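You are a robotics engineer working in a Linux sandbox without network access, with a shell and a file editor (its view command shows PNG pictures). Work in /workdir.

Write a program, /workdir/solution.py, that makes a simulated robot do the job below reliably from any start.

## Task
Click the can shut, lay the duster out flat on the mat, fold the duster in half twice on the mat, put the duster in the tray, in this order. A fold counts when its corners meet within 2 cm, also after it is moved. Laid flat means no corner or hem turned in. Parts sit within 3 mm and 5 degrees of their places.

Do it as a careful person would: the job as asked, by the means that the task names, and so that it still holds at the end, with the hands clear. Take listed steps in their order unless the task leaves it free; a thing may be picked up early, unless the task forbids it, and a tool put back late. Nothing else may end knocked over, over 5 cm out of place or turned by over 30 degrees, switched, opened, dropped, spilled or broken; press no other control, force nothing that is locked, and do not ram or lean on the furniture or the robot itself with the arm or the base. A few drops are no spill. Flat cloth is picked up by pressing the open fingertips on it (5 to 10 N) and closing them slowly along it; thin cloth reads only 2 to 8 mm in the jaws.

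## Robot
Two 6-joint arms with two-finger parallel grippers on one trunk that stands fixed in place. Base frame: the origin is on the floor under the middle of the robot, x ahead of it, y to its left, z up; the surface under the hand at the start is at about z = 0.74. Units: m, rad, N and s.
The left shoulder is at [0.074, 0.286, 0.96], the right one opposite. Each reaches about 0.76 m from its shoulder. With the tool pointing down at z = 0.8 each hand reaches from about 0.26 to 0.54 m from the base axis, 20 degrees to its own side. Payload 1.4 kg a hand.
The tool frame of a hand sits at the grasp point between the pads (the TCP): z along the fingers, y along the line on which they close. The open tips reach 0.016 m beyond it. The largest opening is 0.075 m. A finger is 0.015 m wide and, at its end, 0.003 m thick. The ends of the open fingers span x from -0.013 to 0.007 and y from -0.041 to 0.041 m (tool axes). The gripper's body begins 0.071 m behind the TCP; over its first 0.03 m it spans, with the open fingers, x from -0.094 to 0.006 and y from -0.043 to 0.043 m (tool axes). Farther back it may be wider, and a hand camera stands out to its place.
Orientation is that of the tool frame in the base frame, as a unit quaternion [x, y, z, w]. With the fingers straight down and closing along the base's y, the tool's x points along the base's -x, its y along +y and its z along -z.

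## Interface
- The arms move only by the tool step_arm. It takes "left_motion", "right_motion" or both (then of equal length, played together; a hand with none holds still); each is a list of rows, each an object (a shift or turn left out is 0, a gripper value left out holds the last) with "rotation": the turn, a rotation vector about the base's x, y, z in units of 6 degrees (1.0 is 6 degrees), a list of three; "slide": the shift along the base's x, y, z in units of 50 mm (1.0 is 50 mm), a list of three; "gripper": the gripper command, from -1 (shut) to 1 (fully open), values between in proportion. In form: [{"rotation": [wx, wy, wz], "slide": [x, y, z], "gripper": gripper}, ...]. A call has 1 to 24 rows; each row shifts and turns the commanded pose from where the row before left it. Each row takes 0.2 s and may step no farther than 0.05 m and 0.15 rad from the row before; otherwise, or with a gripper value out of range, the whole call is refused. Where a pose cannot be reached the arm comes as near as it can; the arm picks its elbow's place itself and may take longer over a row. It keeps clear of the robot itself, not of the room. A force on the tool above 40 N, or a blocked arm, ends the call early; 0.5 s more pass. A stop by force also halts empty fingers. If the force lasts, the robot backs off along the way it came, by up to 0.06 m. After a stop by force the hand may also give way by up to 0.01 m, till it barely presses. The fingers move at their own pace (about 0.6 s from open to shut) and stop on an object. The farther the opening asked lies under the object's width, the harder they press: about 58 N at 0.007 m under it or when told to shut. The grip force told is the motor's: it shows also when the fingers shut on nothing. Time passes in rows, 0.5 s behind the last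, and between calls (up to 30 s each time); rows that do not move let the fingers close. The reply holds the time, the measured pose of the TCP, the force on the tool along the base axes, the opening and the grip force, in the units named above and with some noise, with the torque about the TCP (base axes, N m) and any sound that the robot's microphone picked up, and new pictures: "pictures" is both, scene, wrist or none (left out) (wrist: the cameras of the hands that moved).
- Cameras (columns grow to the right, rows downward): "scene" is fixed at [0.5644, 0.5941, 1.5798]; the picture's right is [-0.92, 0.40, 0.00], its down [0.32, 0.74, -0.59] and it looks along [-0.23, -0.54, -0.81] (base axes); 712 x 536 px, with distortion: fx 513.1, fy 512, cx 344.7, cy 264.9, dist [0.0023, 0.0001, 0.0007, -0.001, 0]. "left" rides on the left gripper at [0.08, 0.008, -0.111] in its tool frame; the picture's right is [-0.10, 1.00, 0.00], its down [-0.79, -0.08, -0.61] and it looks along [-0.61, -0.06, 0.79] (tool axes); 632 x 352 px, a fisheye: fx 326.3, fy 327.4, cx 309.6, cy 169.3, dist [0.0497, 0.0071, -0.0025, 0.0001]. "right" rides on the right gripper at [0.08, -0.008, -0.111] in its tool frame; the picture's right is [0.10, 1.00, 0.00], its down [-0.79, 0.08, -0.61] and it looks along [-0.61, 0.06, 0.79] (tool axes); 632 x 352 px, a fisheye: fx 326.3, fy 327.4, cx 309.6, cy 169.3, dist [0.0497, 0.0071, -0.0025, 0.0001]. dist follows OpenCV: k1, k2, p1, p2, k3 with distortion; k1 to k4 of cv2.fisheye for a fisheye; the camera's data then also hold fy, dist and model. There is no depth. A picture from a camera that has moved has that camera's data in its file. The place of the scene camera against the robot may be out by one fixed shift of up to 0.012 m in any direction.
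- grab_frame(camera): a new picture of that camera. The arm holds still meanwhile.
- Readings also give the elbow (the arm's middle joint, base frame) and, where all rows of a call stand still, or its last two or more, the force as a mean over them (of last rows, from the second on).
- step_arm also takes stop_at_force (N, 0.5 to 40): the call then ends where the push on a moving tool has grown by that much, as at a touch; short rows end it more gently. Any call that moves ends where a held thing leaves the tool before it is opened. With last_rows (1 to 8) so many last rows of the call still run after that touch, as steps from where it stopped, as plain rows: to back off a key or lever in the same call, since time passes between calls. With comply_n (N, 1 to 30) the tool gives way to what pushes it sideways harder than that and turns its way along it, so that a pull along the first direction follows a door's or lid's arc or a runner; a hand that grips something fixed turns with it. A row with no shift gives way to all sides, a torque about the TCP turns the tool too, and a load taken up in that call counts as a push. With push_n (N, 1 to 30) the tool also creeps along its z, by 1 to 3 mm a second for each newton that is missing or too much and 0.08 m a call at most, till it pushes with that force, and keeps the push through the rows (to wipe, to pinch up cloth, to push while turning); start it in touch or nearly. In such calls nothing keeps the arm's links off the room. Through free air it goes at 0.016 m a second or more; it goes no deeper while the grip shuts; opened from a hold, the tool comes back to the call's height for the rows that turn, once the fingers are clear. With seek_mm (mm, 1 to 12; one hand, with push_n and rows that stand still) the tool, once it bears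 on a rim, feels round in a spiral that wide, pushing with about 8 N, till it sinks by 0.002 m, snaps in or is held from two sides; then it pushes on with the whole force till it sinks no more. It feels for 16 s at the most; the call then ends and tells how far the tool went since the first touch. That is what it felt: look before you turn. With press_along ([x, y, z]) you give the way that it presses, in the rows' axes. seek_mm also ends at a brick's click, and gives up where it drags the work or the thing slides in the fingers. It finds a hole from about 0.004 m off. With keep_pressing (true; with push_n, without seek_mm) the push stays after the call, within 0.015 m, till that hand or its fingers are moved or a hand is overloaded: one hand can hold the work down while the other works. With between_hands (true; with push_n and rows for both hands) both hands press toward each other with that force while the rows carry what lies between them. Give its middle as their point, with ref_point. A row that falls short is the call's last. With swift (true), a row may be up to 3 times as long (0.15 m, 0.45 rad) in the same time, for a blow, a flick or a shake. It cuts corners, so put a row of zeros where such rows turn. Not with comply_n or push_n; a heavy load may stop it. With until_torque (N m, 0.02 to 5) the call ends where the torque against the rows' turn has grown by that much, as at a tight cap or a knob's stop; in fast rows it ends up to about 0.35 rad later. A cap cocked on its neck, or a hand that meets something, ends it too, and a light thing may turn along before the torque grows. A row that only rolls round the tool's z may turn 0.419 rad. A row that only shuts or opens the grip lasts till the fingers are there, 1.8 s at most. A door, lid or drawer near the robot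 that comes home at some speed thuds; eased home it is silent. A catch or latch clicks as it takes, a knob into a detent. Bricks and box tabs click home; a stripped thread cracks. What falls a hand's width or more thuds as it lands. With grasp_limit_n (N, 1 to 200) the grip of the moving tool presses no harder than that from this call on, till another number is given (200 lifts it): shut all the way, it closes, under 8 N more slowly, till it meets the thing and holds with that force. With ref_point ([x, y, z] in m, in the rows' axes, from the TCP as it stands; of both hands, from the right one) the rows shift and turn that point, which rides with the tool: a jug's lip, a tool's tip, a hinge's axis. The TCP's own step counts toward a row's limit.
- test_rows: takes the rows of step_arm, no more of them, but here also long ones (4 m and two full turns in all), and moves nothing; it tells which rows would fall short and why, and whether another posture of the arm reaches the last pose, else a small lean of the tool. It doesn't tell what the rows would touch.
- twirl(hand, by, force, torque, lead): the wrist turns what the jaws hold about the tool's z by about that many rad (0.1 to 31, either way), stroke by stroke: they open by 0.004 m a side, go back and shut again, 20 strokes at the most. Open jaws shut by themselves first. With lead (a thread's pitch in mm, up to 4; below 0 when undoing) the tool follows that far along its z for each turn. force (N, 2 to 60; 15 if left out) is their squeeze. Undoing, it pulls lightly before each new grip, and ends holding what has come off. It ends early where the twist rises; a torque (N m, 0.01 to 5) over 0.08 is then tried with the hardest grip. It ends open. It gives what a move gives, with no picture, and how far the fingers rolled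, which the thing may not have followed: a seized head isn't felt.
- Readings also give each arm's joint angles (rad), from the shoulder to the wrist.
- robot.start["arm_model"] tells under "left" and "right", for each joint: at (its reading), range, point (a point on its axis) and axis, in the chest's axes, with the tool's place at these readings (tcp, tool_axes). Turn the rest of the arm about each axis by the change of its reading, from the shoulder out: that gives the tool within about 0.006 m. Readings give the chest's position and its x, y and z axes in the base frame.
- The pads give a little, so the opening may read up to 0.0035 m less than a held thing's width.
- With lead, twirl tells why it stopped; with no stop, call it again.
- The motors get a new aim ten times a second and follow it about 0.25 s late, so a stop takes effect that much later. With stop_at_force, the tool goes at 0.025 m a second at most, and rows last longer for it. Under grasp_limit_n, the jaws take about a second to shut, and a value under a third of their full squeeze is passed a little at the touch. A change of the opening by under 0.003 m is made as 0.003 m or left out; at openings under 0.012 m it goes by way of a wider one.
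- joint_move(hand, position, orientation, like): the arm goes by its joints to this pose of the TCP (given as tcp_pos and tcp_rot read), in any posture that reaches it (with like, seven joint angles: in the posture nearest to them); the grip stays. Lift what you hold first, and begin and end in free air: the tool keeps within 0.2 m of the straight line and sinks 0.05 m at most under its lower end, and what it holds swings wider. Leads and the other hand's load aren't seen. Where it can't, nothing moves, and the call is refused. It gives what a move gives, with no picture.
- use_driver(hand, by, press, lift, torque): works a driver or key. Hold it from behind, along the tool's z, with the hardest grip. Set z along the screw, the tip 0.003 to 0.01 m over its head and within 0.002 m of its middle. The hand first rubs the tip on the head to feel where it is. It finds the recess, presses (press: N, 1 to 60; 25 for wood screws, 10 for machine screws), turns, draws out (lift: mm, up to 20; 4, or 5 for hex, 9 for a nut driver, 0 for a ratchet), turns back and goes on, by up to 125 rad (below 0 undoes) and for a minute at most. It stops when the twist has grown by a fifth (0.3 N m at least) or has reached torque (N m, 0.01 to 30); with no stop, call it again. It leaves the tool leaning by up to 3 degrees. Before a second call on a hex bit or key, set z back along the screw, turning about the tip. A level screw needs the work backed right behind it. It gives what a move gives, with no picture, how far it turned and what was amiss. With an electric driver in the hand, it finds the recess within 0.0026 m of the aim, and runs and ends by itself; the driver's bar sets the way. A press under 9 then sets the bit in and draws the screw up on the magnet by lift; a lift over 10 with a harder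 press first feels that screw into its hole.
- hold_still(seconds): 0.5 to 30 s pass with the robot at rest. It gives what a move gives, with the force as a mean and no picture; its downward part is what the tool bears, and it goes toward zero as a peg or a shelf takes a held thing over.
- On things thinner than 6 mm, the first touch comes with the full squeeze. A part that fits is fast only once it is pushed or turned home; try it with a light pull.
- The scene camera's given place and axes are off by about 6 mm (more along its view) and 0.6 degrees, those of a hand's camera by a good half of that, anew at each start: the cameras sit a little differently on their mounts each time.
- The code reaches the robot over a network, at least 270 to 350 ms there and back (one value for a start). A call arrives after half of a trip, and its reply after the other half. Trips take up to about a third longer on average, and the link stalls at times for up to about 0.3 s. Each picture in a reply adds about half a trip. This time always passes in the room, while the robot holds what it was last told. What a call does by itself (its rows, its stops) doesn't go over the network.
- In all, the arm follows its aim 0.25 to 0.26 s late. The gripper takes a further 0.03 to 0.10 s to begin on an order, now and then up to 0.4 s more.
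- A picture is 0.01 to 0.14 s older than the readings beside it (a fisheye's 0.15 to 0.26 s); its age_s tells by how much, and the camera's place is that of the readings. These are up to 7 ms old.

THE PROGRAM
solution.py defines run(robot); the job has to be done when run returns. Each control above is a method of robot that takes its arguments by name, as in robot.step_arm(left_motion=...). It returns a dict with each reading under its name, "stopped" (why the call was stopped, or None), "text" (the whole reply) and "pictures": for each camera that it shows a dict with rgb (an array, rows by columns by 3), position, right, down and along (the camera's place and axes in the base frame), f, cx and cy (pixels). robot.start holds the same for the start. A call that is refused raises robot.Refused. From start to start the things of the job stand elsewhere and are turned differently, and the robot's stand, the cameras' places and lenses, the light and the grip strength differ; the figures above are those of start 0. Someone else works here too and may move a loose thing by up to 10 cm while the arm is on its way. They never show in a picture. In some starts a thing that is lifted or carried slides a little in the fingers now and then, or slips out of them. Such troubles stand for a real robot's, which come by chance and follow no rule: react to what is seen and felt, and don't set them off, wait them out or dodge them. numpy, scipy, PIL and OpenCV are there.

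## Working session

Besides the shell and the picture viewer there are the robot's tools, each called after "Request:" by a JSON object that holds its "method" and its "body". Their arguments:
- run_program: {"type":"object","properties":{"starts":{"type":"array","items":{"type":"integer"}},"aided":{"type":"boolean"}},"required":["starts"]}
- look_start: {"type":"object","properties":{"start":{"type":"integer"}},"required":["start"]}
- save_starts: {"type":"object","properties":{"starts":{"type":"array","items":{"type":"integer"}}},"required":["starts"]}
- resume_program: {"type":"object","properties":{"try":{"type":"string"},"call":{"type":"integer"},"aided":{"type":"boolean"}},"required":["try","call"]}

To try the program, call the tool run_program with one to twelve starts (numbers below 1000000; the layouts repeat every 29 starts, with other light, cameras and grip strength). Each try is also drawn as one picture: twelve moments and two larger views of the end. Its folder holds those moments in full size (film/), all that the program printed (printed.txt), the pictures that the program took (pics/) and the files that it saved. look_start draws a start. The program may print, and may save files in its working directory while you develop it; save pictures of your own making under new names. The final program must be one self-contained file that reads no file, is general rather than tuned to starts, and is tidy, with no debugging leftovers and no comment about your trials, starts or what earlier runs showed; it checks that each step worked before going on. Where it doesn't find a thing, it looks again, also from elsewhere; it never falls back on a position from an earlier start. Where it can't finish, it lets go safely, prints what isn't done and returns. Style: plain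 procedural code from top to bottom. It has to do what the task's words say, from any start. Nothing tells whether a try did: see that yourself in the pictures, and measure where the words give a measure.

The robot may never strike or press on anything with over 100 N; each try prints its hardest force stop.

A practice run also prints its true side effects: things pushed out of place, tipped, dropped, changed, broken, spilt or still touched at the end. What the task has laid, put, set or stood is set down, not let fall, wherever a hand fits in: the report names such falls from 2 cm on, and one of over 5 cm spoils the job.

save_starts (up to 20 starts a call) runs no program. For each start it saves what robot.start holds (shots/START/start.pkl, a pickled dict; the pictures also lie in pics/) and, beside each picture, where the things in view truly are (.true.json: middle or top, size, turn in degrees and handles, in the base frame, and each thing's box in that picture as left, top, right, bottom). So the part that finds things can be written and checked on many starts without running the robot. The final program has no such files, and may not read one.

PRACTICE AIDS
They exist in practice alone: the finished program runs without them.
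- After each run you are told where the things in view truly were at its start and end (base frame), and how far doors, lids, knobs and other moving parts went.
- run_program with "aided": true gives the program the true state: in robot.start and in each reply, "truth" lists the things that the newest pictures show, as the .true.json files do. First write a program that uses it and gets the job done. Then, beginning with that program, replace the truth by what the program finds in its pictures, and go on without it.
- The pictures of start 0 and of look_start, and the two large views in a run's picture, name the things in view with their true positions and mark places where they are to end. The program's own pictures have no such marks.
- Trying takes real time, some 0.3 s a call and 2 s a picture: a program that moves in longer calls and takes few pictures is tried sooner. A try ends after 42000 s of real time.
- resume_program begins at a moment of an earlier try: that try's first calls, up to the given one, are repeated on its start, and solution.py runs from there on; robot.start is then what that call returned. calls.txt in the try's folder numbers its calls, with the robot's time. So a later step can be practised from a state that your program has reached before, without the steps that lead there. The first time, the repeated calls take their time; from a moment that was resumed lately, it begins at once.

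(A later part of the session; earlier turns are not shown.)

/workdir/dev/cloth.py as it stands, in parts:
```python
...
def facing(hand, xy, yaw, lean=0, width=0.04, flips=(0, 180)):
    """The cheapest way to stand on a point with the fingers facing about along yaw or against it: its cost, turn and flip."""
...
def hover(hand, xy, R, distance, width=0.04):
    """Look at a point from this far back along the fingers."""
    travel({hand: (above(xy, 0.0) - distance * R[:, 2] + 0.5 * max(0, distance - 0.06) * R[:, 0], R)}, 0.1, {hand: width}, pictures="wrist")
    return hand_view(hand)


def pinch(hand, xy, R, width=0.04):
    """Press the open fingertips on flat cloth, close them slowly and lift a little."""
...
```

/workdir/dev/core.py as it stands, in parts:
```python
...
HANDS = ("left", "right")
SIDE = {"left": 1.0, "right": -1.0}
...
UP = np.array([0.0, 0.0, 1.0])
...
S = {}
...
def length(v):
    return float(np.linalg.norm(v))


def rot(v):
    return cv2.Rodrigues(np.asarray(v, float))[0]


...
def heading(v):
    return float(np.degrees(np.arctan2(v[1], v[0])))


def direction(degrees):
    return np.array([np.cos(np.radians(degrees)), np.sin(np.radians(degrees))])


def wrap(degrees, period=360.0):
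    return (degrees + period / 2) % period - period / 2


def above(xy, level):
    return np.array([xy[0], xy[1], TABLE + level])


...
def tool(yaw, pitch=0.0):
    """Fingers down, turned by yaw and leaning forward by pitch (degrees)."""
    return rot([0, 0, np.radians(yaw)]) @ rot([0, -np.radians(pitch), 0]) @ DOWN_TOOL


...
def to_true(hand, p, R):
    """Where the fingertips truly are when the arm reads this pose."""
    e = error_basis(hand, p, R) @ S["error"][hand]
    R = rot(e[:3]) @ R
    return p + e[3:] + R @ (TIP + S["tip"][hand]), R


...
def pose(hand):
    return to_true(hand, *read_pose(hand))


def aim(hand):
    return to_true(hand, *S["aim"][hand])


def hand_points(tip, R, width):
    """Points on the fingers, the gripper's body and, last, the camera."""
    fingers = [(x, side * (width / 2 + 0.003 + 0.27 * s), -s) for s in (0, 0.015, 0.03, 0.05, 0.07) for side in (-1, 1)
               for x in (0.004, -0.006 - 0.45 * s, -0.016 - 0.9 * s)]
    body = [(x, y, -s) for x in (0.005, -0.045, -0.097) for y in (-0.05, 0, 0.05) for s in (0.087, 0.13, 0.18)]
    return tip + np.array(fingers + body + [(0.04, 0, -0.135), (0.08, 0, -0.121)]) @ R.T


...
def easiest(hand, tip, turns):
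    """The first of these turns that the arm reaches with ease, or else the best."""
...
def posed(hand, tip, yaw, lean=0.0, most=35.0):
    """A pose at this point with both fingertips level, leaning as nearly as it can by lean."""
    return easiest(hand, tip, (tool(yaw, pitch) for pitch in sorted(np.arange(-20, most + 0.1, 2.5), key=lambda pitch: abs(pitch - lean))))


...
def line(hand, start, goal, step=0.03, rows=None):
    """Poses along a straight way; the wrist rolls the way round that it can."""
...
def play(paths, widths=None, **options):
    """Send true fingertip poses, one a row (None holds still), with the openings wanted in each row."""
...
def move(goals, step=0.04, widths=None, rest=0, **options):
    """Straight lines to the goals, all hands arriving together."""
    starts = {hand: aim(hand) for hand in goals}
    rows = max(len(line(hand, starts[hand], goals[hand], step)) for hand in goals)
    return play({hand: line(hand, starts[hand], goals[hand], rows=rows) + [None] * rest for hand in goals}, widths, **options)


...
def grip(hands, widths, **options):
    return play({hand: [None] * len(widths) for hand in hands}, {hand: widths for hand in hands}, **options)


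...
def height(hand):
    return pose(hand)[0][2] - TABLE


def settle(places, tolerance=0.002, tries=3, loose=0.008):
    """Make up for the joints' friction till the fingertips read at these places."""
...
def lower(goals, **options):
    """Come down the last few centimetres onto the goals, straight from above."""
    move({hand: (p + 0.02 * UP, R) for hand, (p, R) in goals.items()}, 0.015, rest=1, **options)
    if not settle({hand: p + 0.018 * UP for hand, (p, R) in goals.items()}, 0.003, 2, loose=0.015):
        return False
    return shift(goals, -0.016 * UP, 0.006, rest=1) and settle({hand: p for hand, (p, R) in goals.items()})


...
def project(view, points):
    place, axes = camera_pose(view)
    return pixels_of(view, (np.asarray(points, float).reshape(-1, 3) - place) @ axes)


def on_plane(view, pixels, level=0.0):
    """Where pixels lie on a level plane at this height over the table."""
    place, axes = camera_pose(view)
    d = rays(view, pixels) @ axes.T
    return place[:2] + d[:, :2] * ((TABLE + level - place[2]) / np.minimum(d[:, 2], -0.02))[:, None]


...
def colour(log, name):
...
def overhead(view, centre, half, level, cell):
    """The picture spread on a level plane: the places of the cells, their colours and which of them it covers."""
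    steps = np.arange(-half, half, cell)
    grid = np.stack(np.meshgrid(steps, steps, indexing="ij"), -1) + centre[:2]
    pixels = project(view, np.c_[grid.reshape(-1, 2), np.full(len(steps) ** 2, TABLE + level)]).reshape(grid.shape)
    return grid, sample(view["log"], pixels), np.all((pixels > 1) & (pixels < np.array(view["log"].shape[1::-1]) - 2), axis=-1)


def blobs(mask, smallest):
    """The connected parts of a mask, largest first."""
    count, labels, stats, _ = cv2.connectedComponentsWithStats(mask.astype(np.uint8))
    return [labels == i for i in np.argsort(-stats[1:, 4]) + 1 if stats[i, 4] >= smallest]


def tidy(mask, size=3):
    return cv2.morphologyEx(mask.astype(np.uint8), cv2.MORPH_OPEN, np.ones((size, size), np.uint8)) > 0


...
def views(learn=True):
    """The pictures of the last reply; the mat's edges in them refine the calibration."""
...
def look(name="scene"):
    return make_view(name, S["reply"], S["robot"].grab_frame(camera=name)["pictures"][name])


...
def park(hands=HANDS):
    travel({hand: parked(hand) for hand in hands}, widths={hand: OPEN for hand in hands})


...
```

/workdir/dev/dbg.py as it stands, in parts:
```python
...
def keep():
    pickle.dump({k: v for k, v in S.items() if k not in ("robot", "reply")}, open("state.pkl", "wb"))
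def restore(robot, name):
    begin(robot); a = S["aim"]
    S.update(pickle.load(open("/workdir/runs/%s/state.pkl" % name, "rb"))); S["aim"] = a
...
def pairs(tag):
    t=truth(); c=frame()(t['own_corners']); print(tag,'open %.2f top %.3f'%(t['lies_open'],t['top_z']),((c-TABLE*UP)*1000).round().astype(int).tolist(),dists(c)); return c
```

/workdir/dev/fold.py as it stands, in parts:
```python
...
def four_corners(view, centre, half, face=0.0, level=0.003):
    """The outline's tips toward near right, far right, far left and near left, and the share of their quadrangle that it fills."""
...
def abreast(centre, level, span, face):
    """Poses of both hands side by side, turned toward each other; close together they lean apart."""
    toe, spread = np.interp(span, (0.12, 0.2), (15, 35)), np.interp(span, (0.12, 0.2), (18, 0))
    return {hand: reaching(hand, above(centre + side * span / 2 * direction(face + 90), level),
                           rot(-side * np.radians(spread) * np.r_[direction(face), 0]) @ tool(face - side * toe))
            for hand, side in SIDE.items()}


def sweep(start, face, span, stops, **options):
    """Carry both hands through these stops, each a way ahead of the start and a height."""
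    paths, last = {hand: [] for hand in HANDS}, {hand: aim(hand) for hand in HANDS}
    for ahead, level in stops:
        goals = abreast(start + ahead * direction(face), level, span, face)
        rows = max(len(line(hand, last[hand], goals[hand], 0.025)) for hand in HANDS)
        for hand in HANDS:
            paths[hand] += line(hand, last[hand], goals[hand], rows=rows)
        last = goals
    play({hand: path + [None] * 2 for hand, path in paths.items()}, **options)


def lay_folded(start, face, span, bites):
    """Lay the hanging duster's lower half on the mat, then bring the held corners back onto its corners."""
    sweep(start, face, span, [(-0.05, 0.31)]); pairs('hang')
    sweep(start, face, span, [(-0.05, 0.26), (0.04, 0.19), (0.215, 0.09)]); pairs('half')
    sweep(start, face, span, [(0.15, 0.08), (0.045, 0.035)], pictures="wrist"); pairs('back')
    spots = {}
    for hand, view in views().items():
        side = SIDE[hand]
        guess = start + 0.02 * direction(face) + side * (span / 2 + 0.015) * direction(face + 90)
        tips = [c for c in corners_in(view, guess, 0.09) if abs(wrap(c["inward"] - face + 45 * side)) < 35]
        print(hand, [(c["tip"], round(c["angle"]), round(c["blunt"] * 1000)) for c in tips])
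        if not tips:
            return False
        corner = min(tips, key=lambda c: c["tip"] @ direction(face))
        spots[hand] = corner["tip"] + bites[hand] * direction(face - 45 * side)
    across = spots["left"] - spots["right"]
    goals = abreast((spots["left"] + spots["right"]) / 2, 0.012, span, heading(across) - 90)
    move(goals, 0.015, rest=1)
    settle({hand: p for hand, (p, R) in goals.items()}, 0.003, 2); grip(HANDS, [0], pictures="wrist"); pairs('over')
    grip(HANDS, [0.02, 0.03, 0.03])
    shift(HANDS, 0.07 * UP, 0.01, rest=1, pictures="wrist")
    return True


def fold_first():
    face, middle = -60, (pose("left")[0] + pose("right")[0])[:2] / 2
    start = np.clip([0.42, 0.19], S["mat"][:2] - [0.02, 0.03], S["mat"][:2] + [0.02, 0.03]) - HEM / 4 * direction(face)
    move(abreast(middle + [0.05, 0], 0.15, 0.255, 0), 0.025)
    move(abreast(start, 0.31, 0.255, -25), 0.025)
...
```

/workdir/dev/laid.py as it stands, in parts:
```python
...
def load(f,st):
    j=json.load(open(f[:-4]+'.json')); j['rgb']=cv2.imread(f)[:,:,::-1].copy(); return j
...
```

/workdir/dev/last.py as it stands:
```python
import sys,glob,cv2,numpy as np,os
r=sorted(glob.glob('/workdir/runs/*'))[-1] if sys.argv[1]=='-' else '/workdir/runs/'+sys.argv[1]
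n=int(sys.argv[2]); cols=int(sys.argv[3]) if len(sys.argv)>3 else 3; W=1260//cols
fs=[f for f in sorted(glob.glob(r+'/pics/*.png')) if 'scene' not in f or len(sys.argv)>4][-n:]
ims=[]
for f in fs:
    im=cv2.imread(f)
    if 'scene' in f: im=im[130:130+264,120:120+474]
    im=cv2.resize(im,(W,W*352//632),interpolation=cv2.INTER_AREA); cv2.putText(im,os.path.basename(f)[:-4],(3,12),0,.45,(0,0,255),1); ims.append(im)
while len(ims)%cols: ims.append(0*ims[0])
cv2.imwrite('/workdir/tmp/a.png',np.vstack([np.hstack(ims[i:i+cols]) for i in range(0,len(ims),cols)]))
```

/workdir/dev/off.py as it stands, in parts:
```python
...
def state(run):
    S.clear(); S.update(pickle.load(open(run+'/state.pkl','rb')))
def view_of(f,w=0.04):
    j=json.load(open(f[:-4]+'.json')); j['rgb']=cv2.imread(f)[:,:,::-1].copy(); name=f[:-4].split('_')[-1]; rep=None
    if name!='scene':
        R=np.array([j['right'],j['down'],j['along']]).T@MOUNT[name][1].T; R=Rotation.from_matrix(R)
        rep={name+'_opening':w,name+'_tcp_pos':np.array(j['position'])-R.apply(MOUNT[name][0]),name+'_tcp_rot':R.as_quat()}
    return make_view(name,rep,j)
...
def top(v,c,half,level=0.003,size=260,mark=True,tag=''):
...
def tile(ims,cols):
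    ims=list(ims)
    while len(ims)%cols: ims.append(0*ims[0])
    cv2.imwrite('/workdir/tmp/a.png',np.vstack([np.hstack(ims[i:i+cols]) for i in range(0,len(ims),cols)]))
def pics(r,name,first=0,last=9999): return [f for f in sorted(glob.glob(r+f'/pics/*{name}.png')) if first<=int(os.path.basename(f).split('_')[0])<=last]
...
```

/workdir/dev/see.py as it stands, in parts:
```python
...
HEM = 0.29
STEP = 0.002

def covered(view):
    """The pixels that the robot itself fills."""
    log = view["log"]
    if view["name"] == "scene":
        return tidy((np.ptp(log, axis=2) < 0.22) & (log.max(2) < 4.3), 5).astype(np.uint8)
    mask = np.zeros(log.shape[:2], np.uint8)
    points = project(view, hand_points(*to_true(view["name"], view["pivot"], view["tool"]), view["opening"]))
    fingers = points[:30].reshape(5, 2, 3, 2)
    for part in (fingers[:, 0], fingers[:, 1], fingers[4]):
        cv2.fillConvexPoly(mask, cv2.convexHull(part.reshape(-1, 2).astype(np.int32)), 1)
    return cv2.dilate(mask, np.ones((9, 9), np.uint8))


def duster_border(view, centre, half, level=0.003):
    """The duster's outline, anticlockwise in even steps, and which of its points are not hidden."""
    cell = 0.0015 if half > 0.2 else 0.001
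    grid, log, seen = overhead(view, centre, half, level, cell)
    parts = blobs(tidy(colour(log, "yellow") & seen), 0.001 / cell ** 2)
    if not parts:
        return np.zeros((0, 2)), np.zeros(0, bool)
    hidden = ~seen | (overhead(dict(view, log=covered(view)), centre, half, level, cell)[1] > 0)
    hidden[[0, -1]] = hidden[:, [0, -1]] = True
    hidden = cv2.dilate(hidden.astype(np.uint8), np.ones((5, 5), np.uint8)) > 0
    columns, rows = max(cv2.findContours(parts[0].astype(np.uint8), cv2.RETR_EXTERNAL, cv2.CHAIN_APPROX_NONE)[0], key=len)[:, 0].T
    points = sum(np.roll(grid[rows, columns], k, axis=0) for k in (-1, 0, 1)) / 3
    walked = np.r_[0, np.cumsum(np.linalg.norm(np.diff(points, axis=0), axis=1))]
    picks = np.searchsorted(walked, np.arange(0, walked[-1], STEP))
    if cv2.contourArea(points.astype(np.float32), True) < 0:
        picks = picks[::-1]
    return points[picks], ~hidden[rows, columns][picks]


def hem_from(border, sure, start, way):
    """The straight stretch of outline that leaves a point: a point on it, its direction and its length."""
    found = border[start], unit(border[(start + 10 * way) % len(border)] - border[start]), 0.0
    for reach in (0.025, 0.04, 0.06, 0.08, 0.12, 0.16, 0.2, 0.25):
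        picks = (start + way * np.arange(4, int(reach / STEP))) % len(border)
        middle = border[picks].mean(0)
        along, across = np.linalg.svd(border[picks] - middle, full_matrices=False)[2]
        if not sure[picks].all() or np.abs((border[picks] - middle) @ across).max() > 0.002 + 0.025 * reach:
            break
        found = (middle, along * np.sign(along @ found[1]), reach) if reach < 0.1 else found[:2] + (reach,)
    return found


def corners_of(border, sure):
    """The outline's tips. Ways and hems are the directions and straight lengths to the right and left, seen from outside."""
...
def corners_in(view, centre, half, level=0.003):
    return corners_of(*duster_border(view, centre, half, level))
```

View /workdir/tmp/a.png

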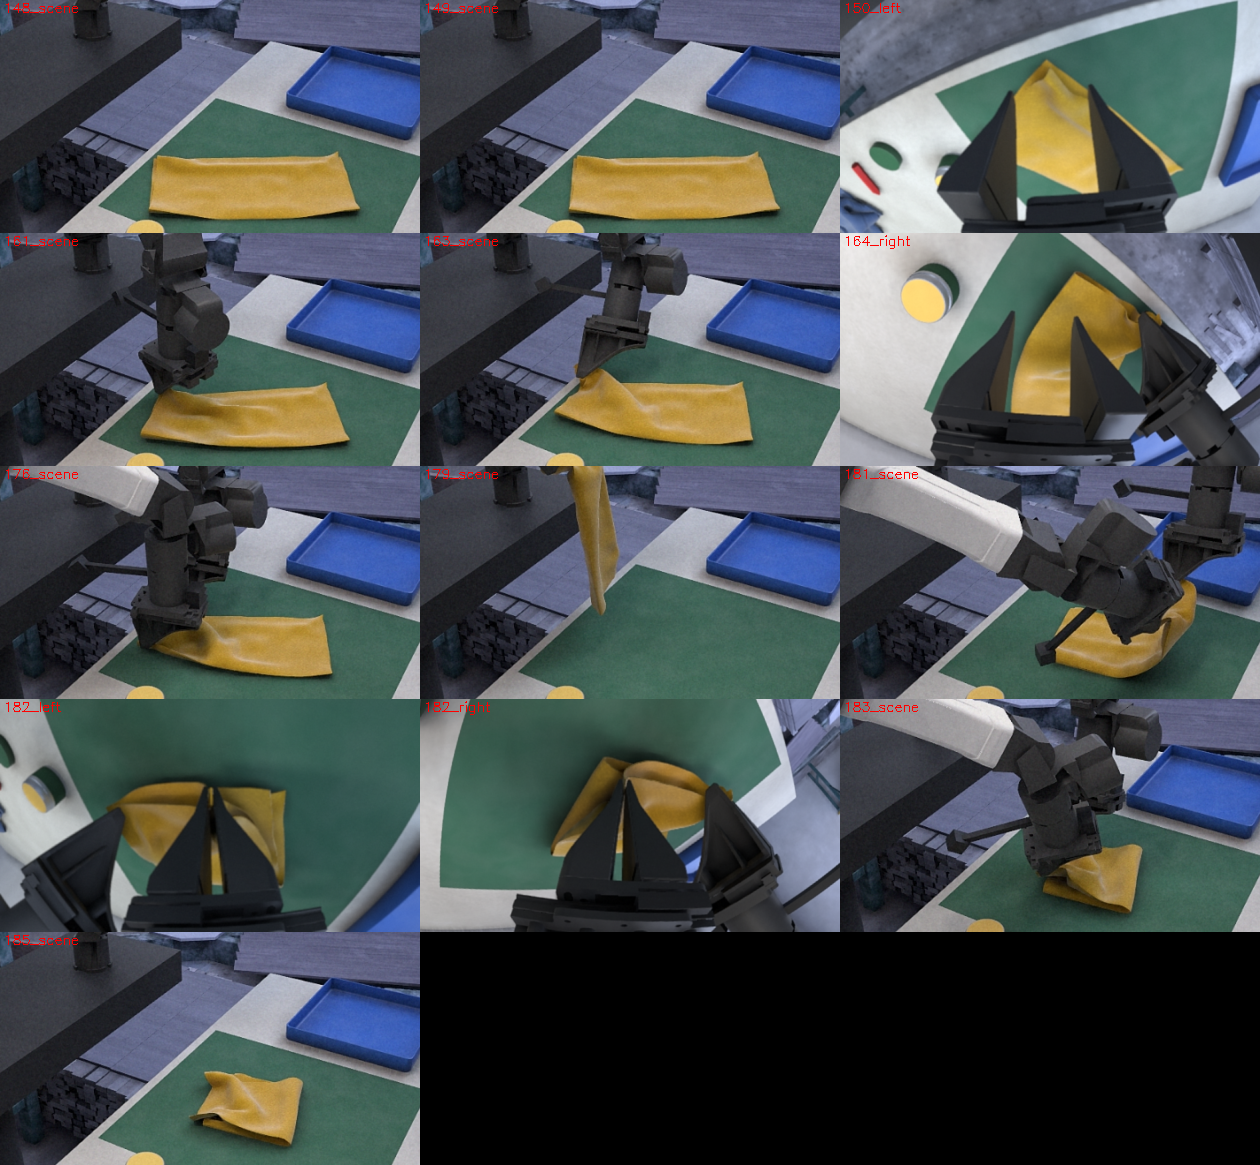

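```bash
cd /workdir/dev; python3 - <<'P'
s=open('see.py').read()
a=s.index('def duster_border'); b=s.index('def hem_from')
s=s[:a]+'''def duster_borders(view, centre, half, level=0.003):
    """The outlines of the duster's visible parts, largest first: points anticlockwise in even steps, and which are not hidden."""
    cell = 0.0015 if half > 0.2 else 0.001
    grid, log, seen = overhead(view, centre, half, level, cell)
    hidden = ~seen | (overhead(dict(view, log=covered(view)), centre, half, level, cell)[1] > 0)
    hidden[[0, -1]] = hidden[:, [0, -1]] = True
    hidden = cv2.dilate(hidden.astype(np.uint8), np.ones((5, 5), np.uint8)) > 0
    borders = []
    for part in blobs(tidy(colour(log, "yellow") & seen), 0.0005 / cell ** 2):
        columns, rows = max(cv2.findContours(part.astype(np.uint8), cv2.RETR_EXTERNAL, cv2.CHAIN_APPROX_NONE)[0], key=len)[:, 0].T
        points = sum(np.roll(grid[rows, columns], k, axis=0) for k in (-1, 0, 1)) / 3
        walked = np.r_[0, np.cumsum(np.linalg.norm(np.diff(points, axis=0), axis=1))]
        picks = np.searchsorted(walked, np.arange(0, walked[-1], STEP))
        if cv2.contourArea(points.astype(np.float32), True) < 0:
            picks = picks[::-1]
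        borders.append((points[picks], ~hidden[rows, columns][picks]))
    return borders


def duster_border(view, centre, half, level=0.003):
    return (duster_borders(view, centre, half, level) or [(np.zeros((0, 2)), np.zeros(0, bool))])[0]


'''+s[b:]
s=s.replace('''    return corners_of(*duster_border(view, centre, half, level))''','''    return [corner for part in duster_borders(view, centre, half, level) for corner in corners_of(*part)]''')
open('see.py','w').write(s)
P
cat > x.py <<'P'
exec(open('/workdir/dev/off.py').read())
r='/workdir/runs/039_start5'; state(r)
ims=[]
for f in pics(r,'left',182,182)+pics(r,'right',182,182):
    v=view_of(f,0.003); c=np.array([0.4,0.19]); ims.append(top(v,c,0.15,size=420))
    print([(k['tip'],round(k['inward']),round(k['angle']),k['hems']) for k in corners_in(v,c,0.15)])
tile(ims,2)
P
python3 x.py; python3 - <<'P'
import json,glob
for n in range(29):
    T={}
    for f in glob.glob(f'/workdir/shots/{n}/pics/*.true.json'):
        for t in json.load(open(f))['things']: T[t['name']+('_top' if 'top' in t and t['name']=='tray' else '')]=t
    print(n,T['mat']['top'][:2],T['tray']['centre'][:2],T['tray']['yaw'],T['wax can']['centre'][:2],T['duster']['centre'][:2],T['duster']['lies_open'],[k for k in T if k not in('mat','tray','tray_top','wax can','wax can lid','duster')])
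P
```

```text
[(array([0.42 , 0.076]), 120, 4, (0.025, 0.08)), (array([0.457, 0.081]), 84, 129, (0.04, 0.04)), (array([0.494, 0.286]), -164, 12, (0.12, 0.025)), (array([0.367, 0.267]), -40, 100, (0.04, 0.12)), (array([0.418, 0.208]), -8, 27, (0.0, 0.06))]
[(array([0.393, 0.125]), 59, 104, (0.12, 0.08)), (array([0.368, 0.27 ]), -15, 150, (0.08, 0.08)), (array([0.515, 0.238]), 141, 146, (0.025, 0.08))]
0 [0.41, 0.055] [0.426, 0.296] -91.0 [0.321, -0.156] [0.478, -0.141] 0.24 ['crayon']
1 [0.41, 0.055] [0.461, 0.342] -100.0 [0.304, -0.135] [0.491, -0.223] 0.25 ['crayon']
2 [0.46, 0.055] [0.484, 0.249] -122.0 [0.376, -0.19] [0.562, -0.27] 0.2 ['crayon']
3 [0.46, 0.005] [0.404, 0.27] -84.0 [0.362, -0.187] [0.559, -0.236] 0.25 ['crayon']
4 [0.46, 0.105] [0.498, 0.383] -80.0 [0.335, -0.138] [0.542, -0.19] 0.21 ['crayon', 'blue shorts']
5 [0.46, 0.205] [0.529, 0.399] -69.0 [0.385, -0.018] [0.566, -0.032] 0.22 ['crayon']
6 [0.41, 0.155] [0.474, 0.404] -83.0 [0.288, -0.099] [0.506, -0.135] 0.23 ['crayon']
7 [0.36, 0.205] [0.446, 0.475] -106.0 [0.273, -0.023] [0.476, 0.008] 0.26 ['crayon']
8 [0.41, 0.155] [0.421, 0.405] -70.0 [0.249, -0.092] [0.476, -0.07] 0.24 ['crayon']
9 [0.41, 0.155] [0.449, 0.41] -73.0 [0.284, -0.077] [0.526, -0.128] 0.24 ['crayon']
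10 [0.41, 0.055] [0.367, 0.28] -93.0 [0.336, -0.135] [0.487, -0.166] 0.25 ['crayon']
11 [0.46, 0.105] [0.502, 0.306] -107.0 [0.387, -0.15] [0.513, -0.088] 0.22 ['crayon', 'blue shorts']
12 [0.46, 0.005] [0.453, 0.266] -116.0 [0.394, -0.357] [0.512, -0.221] 0.25 ['crayon']
13 [0.41, 0.055] [0.463, 0.308] -73.0 [0.354, -0.148] [0.471, -0.238] 0.24 ['crayon']
14 [0.46, 0.105] [0.396, 0.301] -91.0 [0.288, -0.114] [0.557, -0.148] 0.22 ['crayon']
15 [0.41, 0.105] [0.363, 0.381] -71.0 [0.212, -0.103] [0.517, -0.18] 0.25 ['crayon']
16 [0.46, 0.055] [0.555, 0.282] -115.0 [0.38, -0.133] [0.525, -0.232] 0.29 ['crayon']
17 [0.46, 0.105] [0.554, 0.325] -73.0 [0.312, -0.273] [0.521, -0.217] 0.24 ['crayon']
18 [0.46, 0.105] [0.508, 0.289] -100.0 [0.321, -0.09] [0.534, -0.19] 0.22 ['crayon', 'blue shorts']
19 [0.41, 0.005] [0.494, 0.267] -84.0 [0.321, -0.241] [0.474, -0.296] 0.24 ['crayon']
20 [0.46, 0.205] [0.506, 0.413] -95.0 [0.355, -0.06] [0.555, -0.017] 0.24 ['crayon']
21 [0.41, 0.155] [0.441, 0.404] -129.0 [0.376, -0.226] [0.544, -0.151] 0.21 ['crayon', 'blue shorts']
22 [0.46, 0.105] [0.492, 0.333] -110.0 [0.406, -0.088] [0.525, -0.137] 0.25 ['crayon']
23 [0.46, 0.105] [0.512, 0.312] -67.0 [0.309, -0.183] [0.497, -0.127] 0.24 ['crayon']
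24 [0.46, 0.205] [0.419, 0.401] -95.0 [0.318, -0.021] [0.539, -0.009] 0.22 ['blue shorts', 'crayon']
25 [0.46, 0.105] [0.425, 0.307] -79.0 [0.404, -0.12] [0.549, -0.21] 0.25 ['crayon']
26 [0.46, 0.205] [0.44, 0.409] -108.0 [0.322, -0.033] [0.557, -0.016] 0.23 ['crayon']
27 [0.41, 0.055] [0.403, 0.322] -104.0 [0.293, -0.144] [0.507, -0.128] 0.22 ['crayon']
28 [0.36, 0.005] [0.429, 0.245] -64.0 [0.283, -0.196] [0.441, -0.258] 0.24 ['crayon']
```

View /workdir/tmp/a.png

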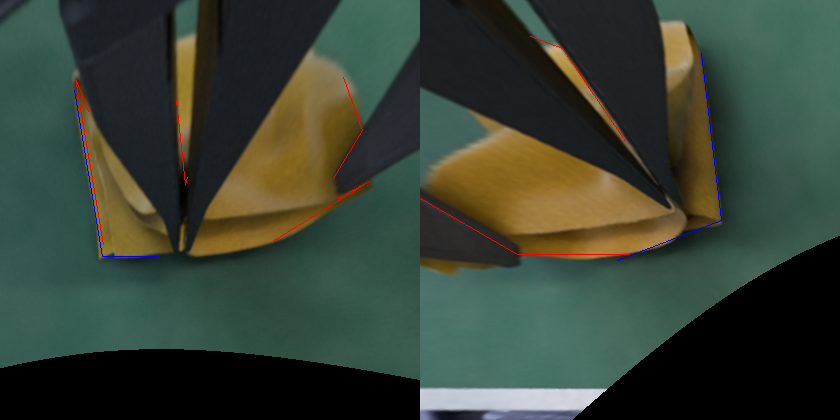

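```bash
cd /workdir/dev; python3 - <<'P'
s=open('see.py').read()
a=s.index('def covered'); b=s.index('def duster_borders')
s=s[:a]+'''def covered(view):
    """The pixels that the robot itself fills."""
    log = view["log"]
    mask = tidy((np.ptp(log, axis=2) < 0.22) & (log.max(2) < 4.3), 5).astype(np.uint8)
    if view["name"] == "scene":
        return mask
    points = project(view, hand_points(*to_true(view["name"], view["pivot"], view["tool"]), view["opening"]))
    fingers = points[:30].reshape(5, 2, 3, 2)
    for part in (fingers[:, 0], fingers[:, 1], fingers[4]):
        cv2.fillConvexPoly(mask, cv2.convexHull(part.reshape(-1, 2).astype(np.int32)), 1)
    return cv2.dilate(mask, np.ones((9, 9), np.uint8))


'''+s[b:]
open('see.py','w').write(s)
s=open('fold.py').read()
a=s.index('def sweep')
s=s[:a]+'''def sweep(start, face, span, stops, **options):
    """Carry both hands, kept level, through these stops, each a way ahead of the start and a height."""
    paths, last = {hand: [] for hand in HANDS}, {hand: aim(hand) for hand in HANDS}
    sag = {hand: last[hand][0][2] - pose(hand)[0][2] for hand in HANDS}
    for ahead, level in stops:
        goals = {hand: (p + (sag[hand] - min(sag.values())) * UP, R)
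                 for hand, (p, R) in abreast(start + ahead * direction(face), level, span, face).items()}
        rows = max(len(line(hand, last[hand], goals[hand], 0.025)) for hand in HANDS)
        for hand in HANDS:
            paths[hand] += line(hand, last[hand], goals[hand], rows=rows)
        last = goals
    play({hand: path + [None] * 2 for hand, path in paths.items()}, **options)


def lower_corner(view, face):
    """The corner of the lower layer on this hand's side, or None."""
    hand, side = view["name"], SIDE[view["name"]]
    held = on_plane(view, project(view, pose(hand)[0]))[0]
    tips = [c for c in corners_in(view, pose(hand)[0][:2], 0.11) if abs(wrap(c["inward"] - face + 45 * side)) < 30
            and 60 < c["angle"] < 125 and min(c["hems"]) > 0.02 and length(c["point"] - held) > 0.022]
    print(hand, [(c["tip"], round(c["angle"]), round(c["blunt"] * 1000)) for c in tips])
    return min(tips, key=lambda c: c["tip"] @ direction(face - 45 * side))["tip"] if tips else None


def release(hand):
    grip([hand], [0.015, 0.03, 0.03])
    move({hand: (aim(hand)[0] - 0.07 * aim(hand)[1][:, 2], aim(hand)[1])}, 0.015)


def lay_folded(start, face, span, bites, far):
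    """Lay the hanging duster's lower half on the mat, then bring the held corners back onto its corners."""
    sweep(start, face, span, [(-0.05, 0.33)])
    sweep(start, face, span, [(-0.05, 0.3)]); pairs('hang')
    sweep(start, face, span, [(-0.05, 0.26), (0.04, 0.19), (far, 0.09), (0.14, 0.075)]); pairs('half')
    tips = {hand: None for hand in HANDS}
    for ahead in (0.08, 0.05, 0.02):
        sweep(start, face, span, [(ahead, 0.04)], pictures="wrist")
        for hand, view in views().items():
            tip = lower_corner(view, face)
            tips[hand] = tips[hand] if tip is None else tip
        if all(tip is not None for tip in tips.values()):
            break
    else:
        return False
    pairs('back')
    face = heading(tips["left"] - tips["right"]) - 90
    spots = {hand: tips[hand] + bites[hand] * direction(face - 45 * SIDE[hand]) for hand in HANDS}
    middle = spots["right"] + span / 2 * direction(face + 90)
    sweep(middle, face, span, [(0.0, 0.022)])
    goals = abreast(middle, 0.01, span, face)
    settle({hand: p for hand, (p, R) in goals.items()}, 0.003, 2); grip(HANDS, [0], pictures="wrist"); pairs('over')
    release("right")
    park(["right"]); pairs('right off')
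    R = facing("left", spots["left"], face - 45, flips=(0,))[1]
    move({"left": (above(spots["left"], 0.015), R)}, 0.01, rest=1)
    settle({"left": above(spots["left"], 0.007)}); grip(["left"], [0], pictures="wrist"); pairs('left over')
    release("left"); grip(["left"], [0.03], pictures="wrist"); pairs('left off')
    return True


def fold_first():
    face, middle = -60, (pose("left")[0] + pose("right")[0])[:2] / 2
    start = np.clip([0.42, 0.19], S["mat"][:2] - [0.02, 0.03], S["mat"][:2] + [0.02, 0.03]) - HEM / 4 * direction(face)
    move(abreast(middle + [0.05, 0], 0.15, 0.255, 0), 0.025)
    move(abreast(start, 0.31, 0.255, -25), 0.025)
    return lay_folded(start, face, 0.255, {"left": 0.012, "right": 0.012}, 0.215)


def fold_again(a, b):
    face = heading(a["tip"] - b["tip"]) - 90
    R = facing("left", a["tip"], face - 45, flips=(0,))[1]
    near = corners_in(hover("left", a["tip"], R, 0.07, 0.05), a["tip"], 0.1)
    a = min(near, key=lambda c: length(c["tip"] - a["tip"]))
    if not pinch("left", a["tip"] + 0.015 * direction(face - 45), R, 0.05):
        return False
    pairs('A')
    away = rot(-np.radians(38) * np.r_[direction(face), 0])
    move({"left": easiest("left", above(pose("left")[0][:2] + 0.02 * direction(face + 70), 0.03), (away @ tool(face, pitch) for pitch in (0, -10, -20)))}, rest=2)
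    spot = pose("left")[0][:2] + 0.11 * direction(face - 100)
    R = posed("right", above(spot, 0), face)[1]
    near = corners_in(hover("right", spot, R, 0.07, 0.04), spot, 0.1)
    b = min(near, key=lambda c: length(c["tip"] - spot)); print(b["tip"], b["inward"], length(b["tip"] - pose("left")[0][:2]))
    if not pinch("right", b["tip"] + 0.013 * direction(b["inward"]), posed("right", above(spot, 0), b["inward"] - 35)[1], 0.04):
        return False
    pairs('B'); keep()
    middle, span = (pose("left")[0] + pose("right")[0])[:2] / 2, 0.105
    move(abreast(middle + 0.06 * direction(face), 0.15, span, face), 0.025)
    return lay_folded(np.array([0.3, np.clip(0.03, S["mat"][1] - 0.065, S["mat"][1] + 0.065)]), 0, span, {"left": 0.015, "right": 0.012}, 0.2)


def stow(corner):
    """Take all four corners together, let the duster hang, and draw it along the tray's diagonal."""
    hand, (middle, turn) = "left", S["tray"]
    R = facing(hand, corner["tip"], corner["inward"], width=0.065, flips=(0,))[1]
    near = corners_in(hover(hand, corner["tip"], R, 0.07, 0.065), corner["tip"], 0.1)
    corner = min(near, key=lambda c: length(c["tip"] - corner["tip"]))
    if not pinch(hand, corner["tip"] + 0.025 * direction(corner["inward"]), R, 0.065):
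        return False
    pairs('stack')
    yaw = heading(R[:, 1]) - 90 + wrap(turn - 45 - corner["inward"], 90)
    way = direction(corner["inward"] + wrap(turn - 45 - corner["inward"], 90))
    move({hand: posed(hand, above(aim(hand)[0][:2] + 0.03 * way, 0.12), yaw)}, 0.02)
    move({hand: posed(hand, above(aim(hand)[0][:2] + 0.03 * way, 0.25), yaw)}, 0.02, rest=2, pictures="wrist"); pairs('lifted')
    for ahead, level in ((0.07, 0.25), (0.07, 0.185), (0.0, 0.125), (-0.065, 0.05), (-0.078, 0.016)):
        move({hand: posed(hand, above(middle + ahead * way, level), yaw)}, 0.02, rest=1); pairs('in')
    release(hand); grip([hand], [0.03], pictures="wrist")
    return True
'''
open('fold.py','w').write(s)
P
cat > e20.py <<'P'
def run(robot):
    restore(robot,'038_start5')
    four,fill=four_corners(look(),S['mat'][:2],0.26,-60)
    f=heading(four[3]['tip']-four[0]['tip'])
    ok=fold_again(four[0],{'tip':four[0]['tip']+0.14*direction(f-90)}); park(); pairs('done'); keep()
    if ok:
        four,fill=four_corners(look(),S['mat'][:2],0.26,0); print([c['tip'] for c in four],fill)
        stow(four[3]); park(); pairs('stowed')
P
./mk.sh core.py things.py can.py tray.py see.py cloth.py fold.py dbg.py e20.py
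```

```text
dups ['play']
```

Request:
{"method": "resume_program", "body": {"try": "038_start5", "call": 114, "aided": true}}

```text
start 5: the program ran to its end; ended at 384 s after 84 calls; force stops 0; side effects: none; picture: runs/040_start5/film.png
truly, at the start (base frame, m): wax can middle [0.385, -0.018, 0.759], turned 49.0 degrees; wax can lid middle [0.328, -0.136, 0.746], turned 102.0 degrees; duster middle [0.566, -0.032, 0.761], its own corners [[0.52, 0.029, 0.741], [0.477, -0.042, 0.762], [0.624, -0.02, 0.742], [0.635, 0.037, 0.754]], 22% lying open; mat top [0.46, 0.205, 0.74], turned -90.0 degrees; tray top [0.529, 0.399, 0.744], turned -69.0 degrees; crayon middle [0.371, -0.261, 0.748], turned -20.0 degrees; tray middle [0.529, 0.399, 0.755], turned -69.0 degrees
truly, at the end (base frame, m): wax can middle [0.385, -0.018, 0.759], turned 49.0 degrees; wax can lid middle [0.328, -0.136, 0.746], turned 102.0 degrees; duster middle [0.504, 0.544, 0.76], its own corners [[0.427, 0.606, 0.747], [0.441, 0.604, 0.781], [0.44, 0.597, 0.781], [0.436, 0.585, 0.755]], 20% lying open; mat top [0.46, 0.205, 0.74], turned -90.0 degrees; crayon middle [0.371, -0.261, 0.748], turned -20.0 degrees; blue shorts middle [0.475, -0.525, 0.766], its own corners (two of the hem, then the upper outer ends) [[0.503, -0.448, 0.741], [0.511, -0.625, 0.741], [0.47, -0.514, 0.761], [0.5, -0.505, 0.768]], the middle of its top edge [0.515, -0.454, 0.765], 21% lying open; tray middle [0.503, 0.522, 0.755], turned -90.0 degrees
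 pinch left yaw -15 lean -0 z 1.3 o 3.0
A open 0.46 top 0.772 [[511, 312, 9], [282, 161, 31], [286, 158, 28], [512, 310, 1]] [28, 1, 27, 1, 27, 28]
[0.286 0.099] 43.835065150442226 0.08014955766470616
 pinch right yaw 9 lean -0 z 2.1 o 4.1
B open 0.42 top 0.778 [[510, 303, 9], [267, 187, 38], [272, 187, 37], [510, 302, 1]] [27, 1, 27, 1, 27, 27]
hang open 0.10 top 1.065 [[247, 229, 77], [232, 188, 319], [236, 185, 318], [250, 207, 71]] [25, 1, 25, 2, 25, 25]
half open 0.32 top 0.831 [[343, 256, 1], [426, 187, 88], [430, 184, 87], [339, 239, 7]] [14, 1, 13, 2, 14, 13]
right []
left [(array([0.343, 0.256]), 91, 1)]
right [(array([0.314, 0.115]), 98, 1)]
left [(array([0.342, 0.257]), 92, 1)]
back open 0.28 top 0.798 [[341, 256, 1], [337, 187, 55], [341, 184, 54], [337, 242, 7]] [9, 1, 7, 2, 9, 7]
over open 0.26 top 0.775 [[341, 256, 1], [337, 228, 30], [340, 224, 28], [337, 243, 7]] [4, 1, 3, 1, 4, 3]
right off open 0.26 top 0.771 [[343, 257, 1], [348, 246, 28], [352, 243, 26], [334, 237, 5]] [3, 1, 3, 2, 3, 3]
left over open 0.25 top 0.771 [[340, 257, 1], [349, 248, 30], [350, 243, 28], [332, 238, 5]] [3, 1, 3, 2, 3, 3]
left off open 0.26 top 0.770 [[340, 257, 1], [351, 254, 22], [344, 241, 27], [332, 238, 5]] [2, 2, 3, 2, 3, 3]
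done open 0.26 top 0.770 [[340, 257, 1], [351, 254, 22], [344, 241, 27], [332, 238, 5]] [2, 2, 3, 2, 3, 3]
[array([0.291, 0.123]), array([0.432, 0.079]), array([0.46 , 0.241]), array([0.333, 0.273])] 0.952311736147105
 pinch left yaw -54 lean -0 z 1.2 o 3.8
stack open 0.23 top 0.792 [[337, 259, 16], [342, 242, 52], [343, 242, 48], [342, 242, 21]] [4, 0, 3, 2, 4, 3]
lifted open 0.14 top 1.014 [[365, 217, 236], [373, 208, 274], [375, 209, 270], [378, 207, 243]] [4, 0, 3, 2, 4, 3]
in open 0.14 top 1.044 [[514, 478, 246], [512, 481, 285], [514, 481, 281], [526, 473, 258]] [4, 0, 3, 2, 4, 3]
in open 0.14 top 0.986 [[527, 492, 186], [524, 497, 225], [527, 497, 222], [539, 488, 199]] [4, 0, 3, 2, 4, 3]
in open 0.14 top 0.917 [[480, 543, 130], [485, 541, 169], [487, 542, 165], [494, 536, 139]] [4, 0, 3, 2, 4, 3]
in open 0.17 top 0.839 [[448, 595, 65], [455, 578, 99], [456, 579, 95], [456, 579, 68]] [4, 0, 3, 2, 3, 3]
in open 0.19 top 0.806 [[437, 604, 32], [446, 588, 66], [447, 590, 62], [447, 589, 35]] [4, 0, 3, 2, 3, 3]
stowed open 0.20 top 0.795 [[428, 605, 7], [442, 603, 41], [441, 596, 41], [437, 584, 15]] [4, 1, 3, 2, 4, 3]
```

```bash
cd /workdir/dev; cat > x.py <<'P'
import glob,cv2,numpy as np,os,sys
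r=sorted(glob.glob('/workdir/runs/*'))[-1]
print([os.path.basename(f)[:-4] for f in sorted(glob.glob(r+'/pics/*.png'))])
P
python3 x.py; python3 last.py - 12 3
```

```text
['149_scene', '150_scene', '151_left', '163_scene', '165_right', '176_scene', '180_scene', '182_scene', '183_left', '183_right', '184_left', '184_right', '185_scene', '189_left', '189_right', '190_scene', '194_scene', '199_left', '200_scene', '203_left', '204_scene', '206_scene', '207_scene', '208_left', '218_scene', '220_left', '221_scene', '223_scene', '225_scene', '227_scene', '229_scene', '231_scene', '234_left', '236_scene']
```

View /workdir/tmp/a.png

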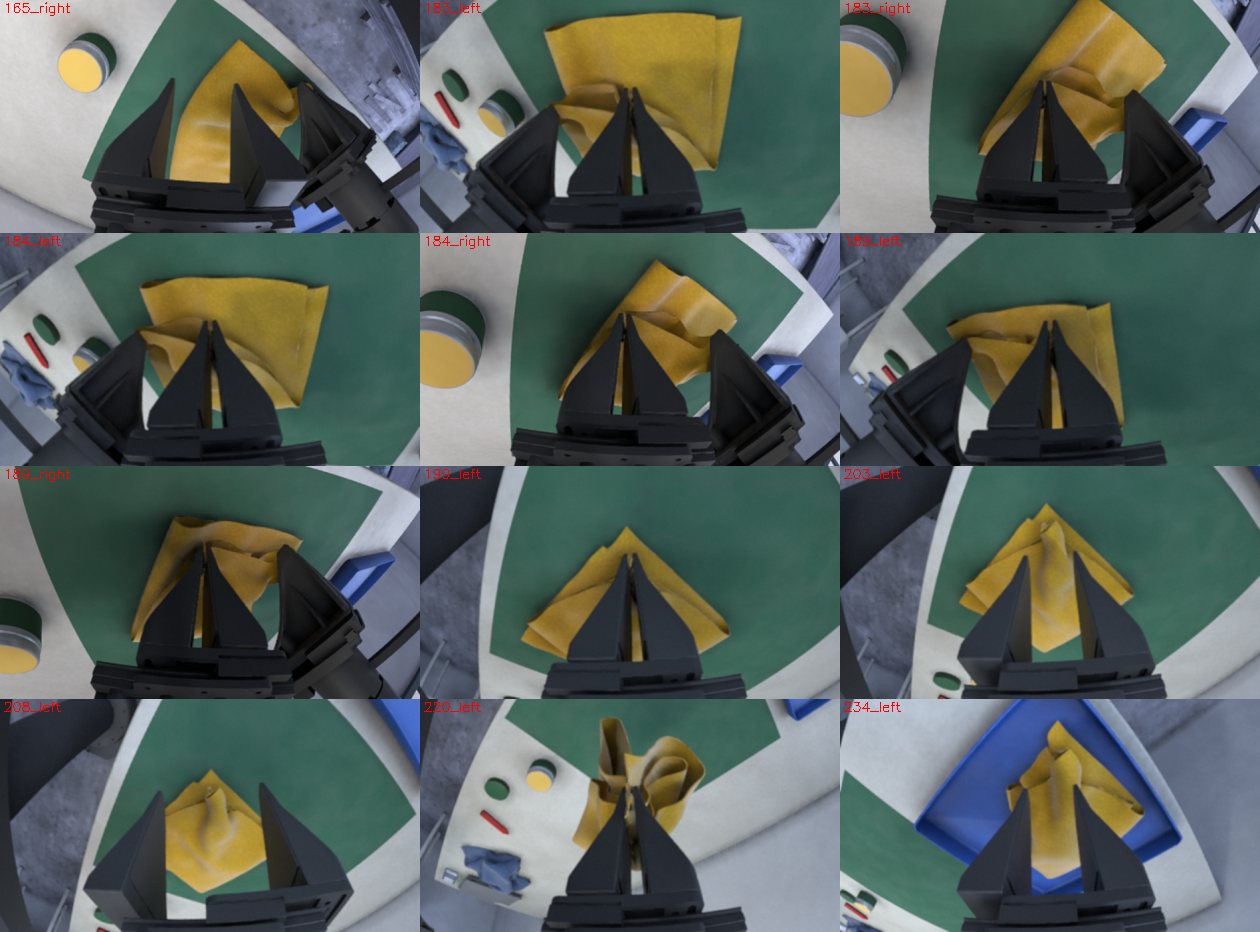

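```bash
cd /workdir/dev; cat e19.py e21.py; grep -n "" ../runs/040_start5/calls.txt | sed -n '88,96p' | cut -c1-150; head -3 ../runs/040_start5/calls.txt | cut -c1-200; wc -l ../runs/040_start5/calls.txt; grep -n "left over\|release" ../runs/040_start5/log.txt | cut -c1-150
```

```text
RUN={3:'025_start3',8:'025_start8',5:'027_start5',19:'026_start19'}
def pairs(tag):
    t=truth(); c=frame()(t['own_corners']); print(tag,'open %.2f top %.3f'%(t['lies_open'],t['top_z']),((c-TABLE*UP)*1000).round().astype(int).tolist(),dists(c)); return c
def run(robot):
    restore(robot,RUN[startno()])
    x,y=0.32,S['mat'][1]
    hold_apart(x+0.03,y,0.255,0.15); hold_apart(x-0.04,y,0.255,0.31,rest=3)
    for along,level in ((-0.05,0.26),(0.04,0.19),(0.215,0.09)):
        hold_apart(x+along,y,0.255,level)
    pairs('half')
    for along,level in ((0.15,0.08),(0.06,0.04)):
        hold_apart(x+along,y,0.255,level,rest=0)
    grip(HANDS,[0,0],pictures='wrist'); c=pairs('back')
    tg={'right':c[2,:2]+0.012*direction(45),'left':c[3,:2]+0.012*direction(-45)}
    m=(tg['left']+tg['right'])/2; d=unit(tg['left']-tg['right'])*0.13
    move({h:posed(h,above(m+d*SIDE[h],0.012),-45*SIDE[h]) for h in HANDS},0.015,rest=1)
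    settle({h:above(m+d*SIDE[h],0.01) for h in HANDS},0.003,2); pairs('over')
    grip(HANDS,[0.02,0.03,0.03]); shift(HANDS,0.06*UP,0.01,rest=1,pictures='wrist'); park(); c=pairs('done'); keep()
    spot=(c[0,:2]+c[3,:2])/2+[0.072,-0.02]
    R=tool(-90); hover('left',spot,R,0.07); pinch('left',spot,R); robot.grab_frame(camera='left'); pairs('pinched')
    def go(p,level,yaw,**o): move({'left':posed('left',above(p,level),yaw,60*level,70)},0.025,**o)
    go(spot+[0,-0.1],0.17,-90); go([0.40,y+0.07],0.31,-90,rest=3); pairs('hang')
    for along,level in ((-0.05,0.26),(0.04,0.19),(0.215,0.09)):
        go([0.40,y+0.02-along],level,-90)
    pairs('half')
    for along,level in ((0.15,0.08),(0.06,0.04)):
        go([0.40,y+0.02-along],level,-90)
    grip(['left'],[0,0],pictures='wrist'); c=pairs('back')
    t=(c[1,:2]+c[2,:2])/2+[0.072,-0.02]
    go(t,0.014,-90,rest=1); settle({'left':above(t,0.012)},0.003,2); pairs('over')
    grip(['left'],[0.02,0.03,0.03]); shift(['left'],0.08*UP,0.01,rest=1,pictures='wrist'); park(); c=pairs('done'); keep()
def probe(seq):
    cur=dict(S['aim']); m={}
    for h in HANDS:
        rows=m[h+'_motion']=[]
        for g in seq:
            p,R=to_read(h,*g[h]); rows.append({'slide':((p-cur[h][0])/0.05).tolist(),'rotation':(rotvec(R@cur[h][1].T)/np.radians(6)).tolist()}); cur[h]=p,R
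    return S['robot'].test_rows(**m)['text']
def run(robot):
    restore(robot,'030_start5')
    c=np.array([0.32,0.08]); first=True
    for face,yl,yr,rl,rr,pl in ((0,0,0,0,0,0),(0,45,45,0,0,0),(0,45,0,0,0,0),(0,45,0,0,30,0),(0,45,0,0,15,20),(0,20,20,15,15,0),(0,30,30,20,20,20),(0,0,0,15,15,0),(0,45,-30,0,20,0),(0,45,0,0,20,0),(30,0,0,0,0,0),(30,45,0,0,20,0),(30,20,20,15,15,0)):
        def at(span,z):
            n=direction(face+90); f=np.r_[direction(face),0]
            return {'left':(above(c+n*span/2,z),rot(-f*np.radians(rl))@tool(face-yl,pl)),'right':(above(c-n*span/2,z),rot(f*np.radians(rr))@tool(face+yr,0))}
        t=probe([at(0.3,0.05),at(0.3,0.02),at(0.04,0.02)])
        import re
        print((face,yl,yr,rl,rr,pl),re.findall(r'(left|right) hand would fall short: row ([\d, ]*)\(row \d+: ([^;]*); short by ([\d.]+)',t))
88:88 183.5 s step_arm
89:89 186.8 s step_arm
90:90 188.4 s step_arm
91:91 192.2 s step_arm
92:92 194.3 s step_arm
93:93 195.9 s step_arm
94:94 197.2 s step_arm
95:95 199.0 s step_arm
96:96 201.9 s step_arm
1 2.9 s step_arm
2 3.3 s grab_frame
3 6.6 s step_arm
198 ../runs/040_start5/calls.txt
33:312 release<lay_folded r [314 112   8] d[-4 -9 20] y5 p5 r19.5 f[ 2  4 -1] o30.0  
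34:314 release<lay_folded r [305  84  66] d[ 0 -2 29] y5 p4 r17.6 f[2 3 0] o30.0  
41:328 release<lay_folded l [354 245   7] d[9 3 0] y-56 p-1 r-0.5 f[-1  1  0] o29.7  
42:330 release<lay_folded l [353 245  66] d[ 9  3 11] y-56 p-1 r-0.6 f[ 0 -1 -2] o29.7  
61:377 release<stow l [452 586  19] d[-4  1 -3] y-38 p1 r-0.3 f[1 0 1] o29.7  
62:378 release<stow l [448 583  63] d[ 0  4 23] y-38 p-0 r-2.3 f[ 1  0 -1] o29.7  
```

```bash
cd /workdir/dev; cat > callat.sh <<'P'
#!/bin/bash
awk -v t=$2 '$2>=t-3 && $2<=t+3' /workdir/runs/$1/calls.txt | tr '\n' ';'; echo
P
chmod +x callat.sh; ./callat.sh 040_start5 330;  ./callat.sh 040_start5 280; grep -n "pinch<fold_again" ../runs/040_start5/log.txt | cut -c1-100
cat > e22.py <<'P'
def pat(hand,xy,R,width=0.0,n=4):
    move({hand:(above(xy,0.045),R)},0.03,{hand:width},rest=1)
    lower({hand:(above(xy,0.02),R)})
    grip([hand],[width]*8,push_n=n,press_along=[0,0,-1]); print('z',height(hand)); pairs('pressed')
    move({hand:(above(aim(hand)[0],0.06),R)},0.012,rest=1,pictures='wrist'); pairs('after')
def run(robot):
    restore(robot,'040_start5')
    R=aim('left')[1]
    pat('left',np.array([0.358,0.236]),R)
    pat('left',np.array([0.348,0.246]),R)
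    pat('left',np.array([0.372,0.222]),R)
    park(); pairs('done')
P
./mk.sh core.py things.py can.py tray.py see.py cloth.py fold.py dbg.py e22.py
```

```text
164 328.1 s step_arm;165 329.9 s step_arm;166 330.9 s step_arm;167 331.4 s grab_frame;

9:252 pinch<fold_again l [289 158   2] d[ 6  2 -9] y-14 p-1 r0.4 f[-2  0  5] o50.0  
11:257 pinch<fold_again l [286 159  10] d[10  1 10] y-14 p-2 r0.2 f[-1 -1 -2] o3.0  
20:276 pinch<fold_again r [295 109   3] d[-1  1 -9] y9 p0 r0.0 f[2 2 6] o39.7  
22:286 pinch<fold_again r [295 118   4] d[ 0 -8 16] y9 p-0 r2.6 f[2 3 4] o4.1  
dups ['play']
```

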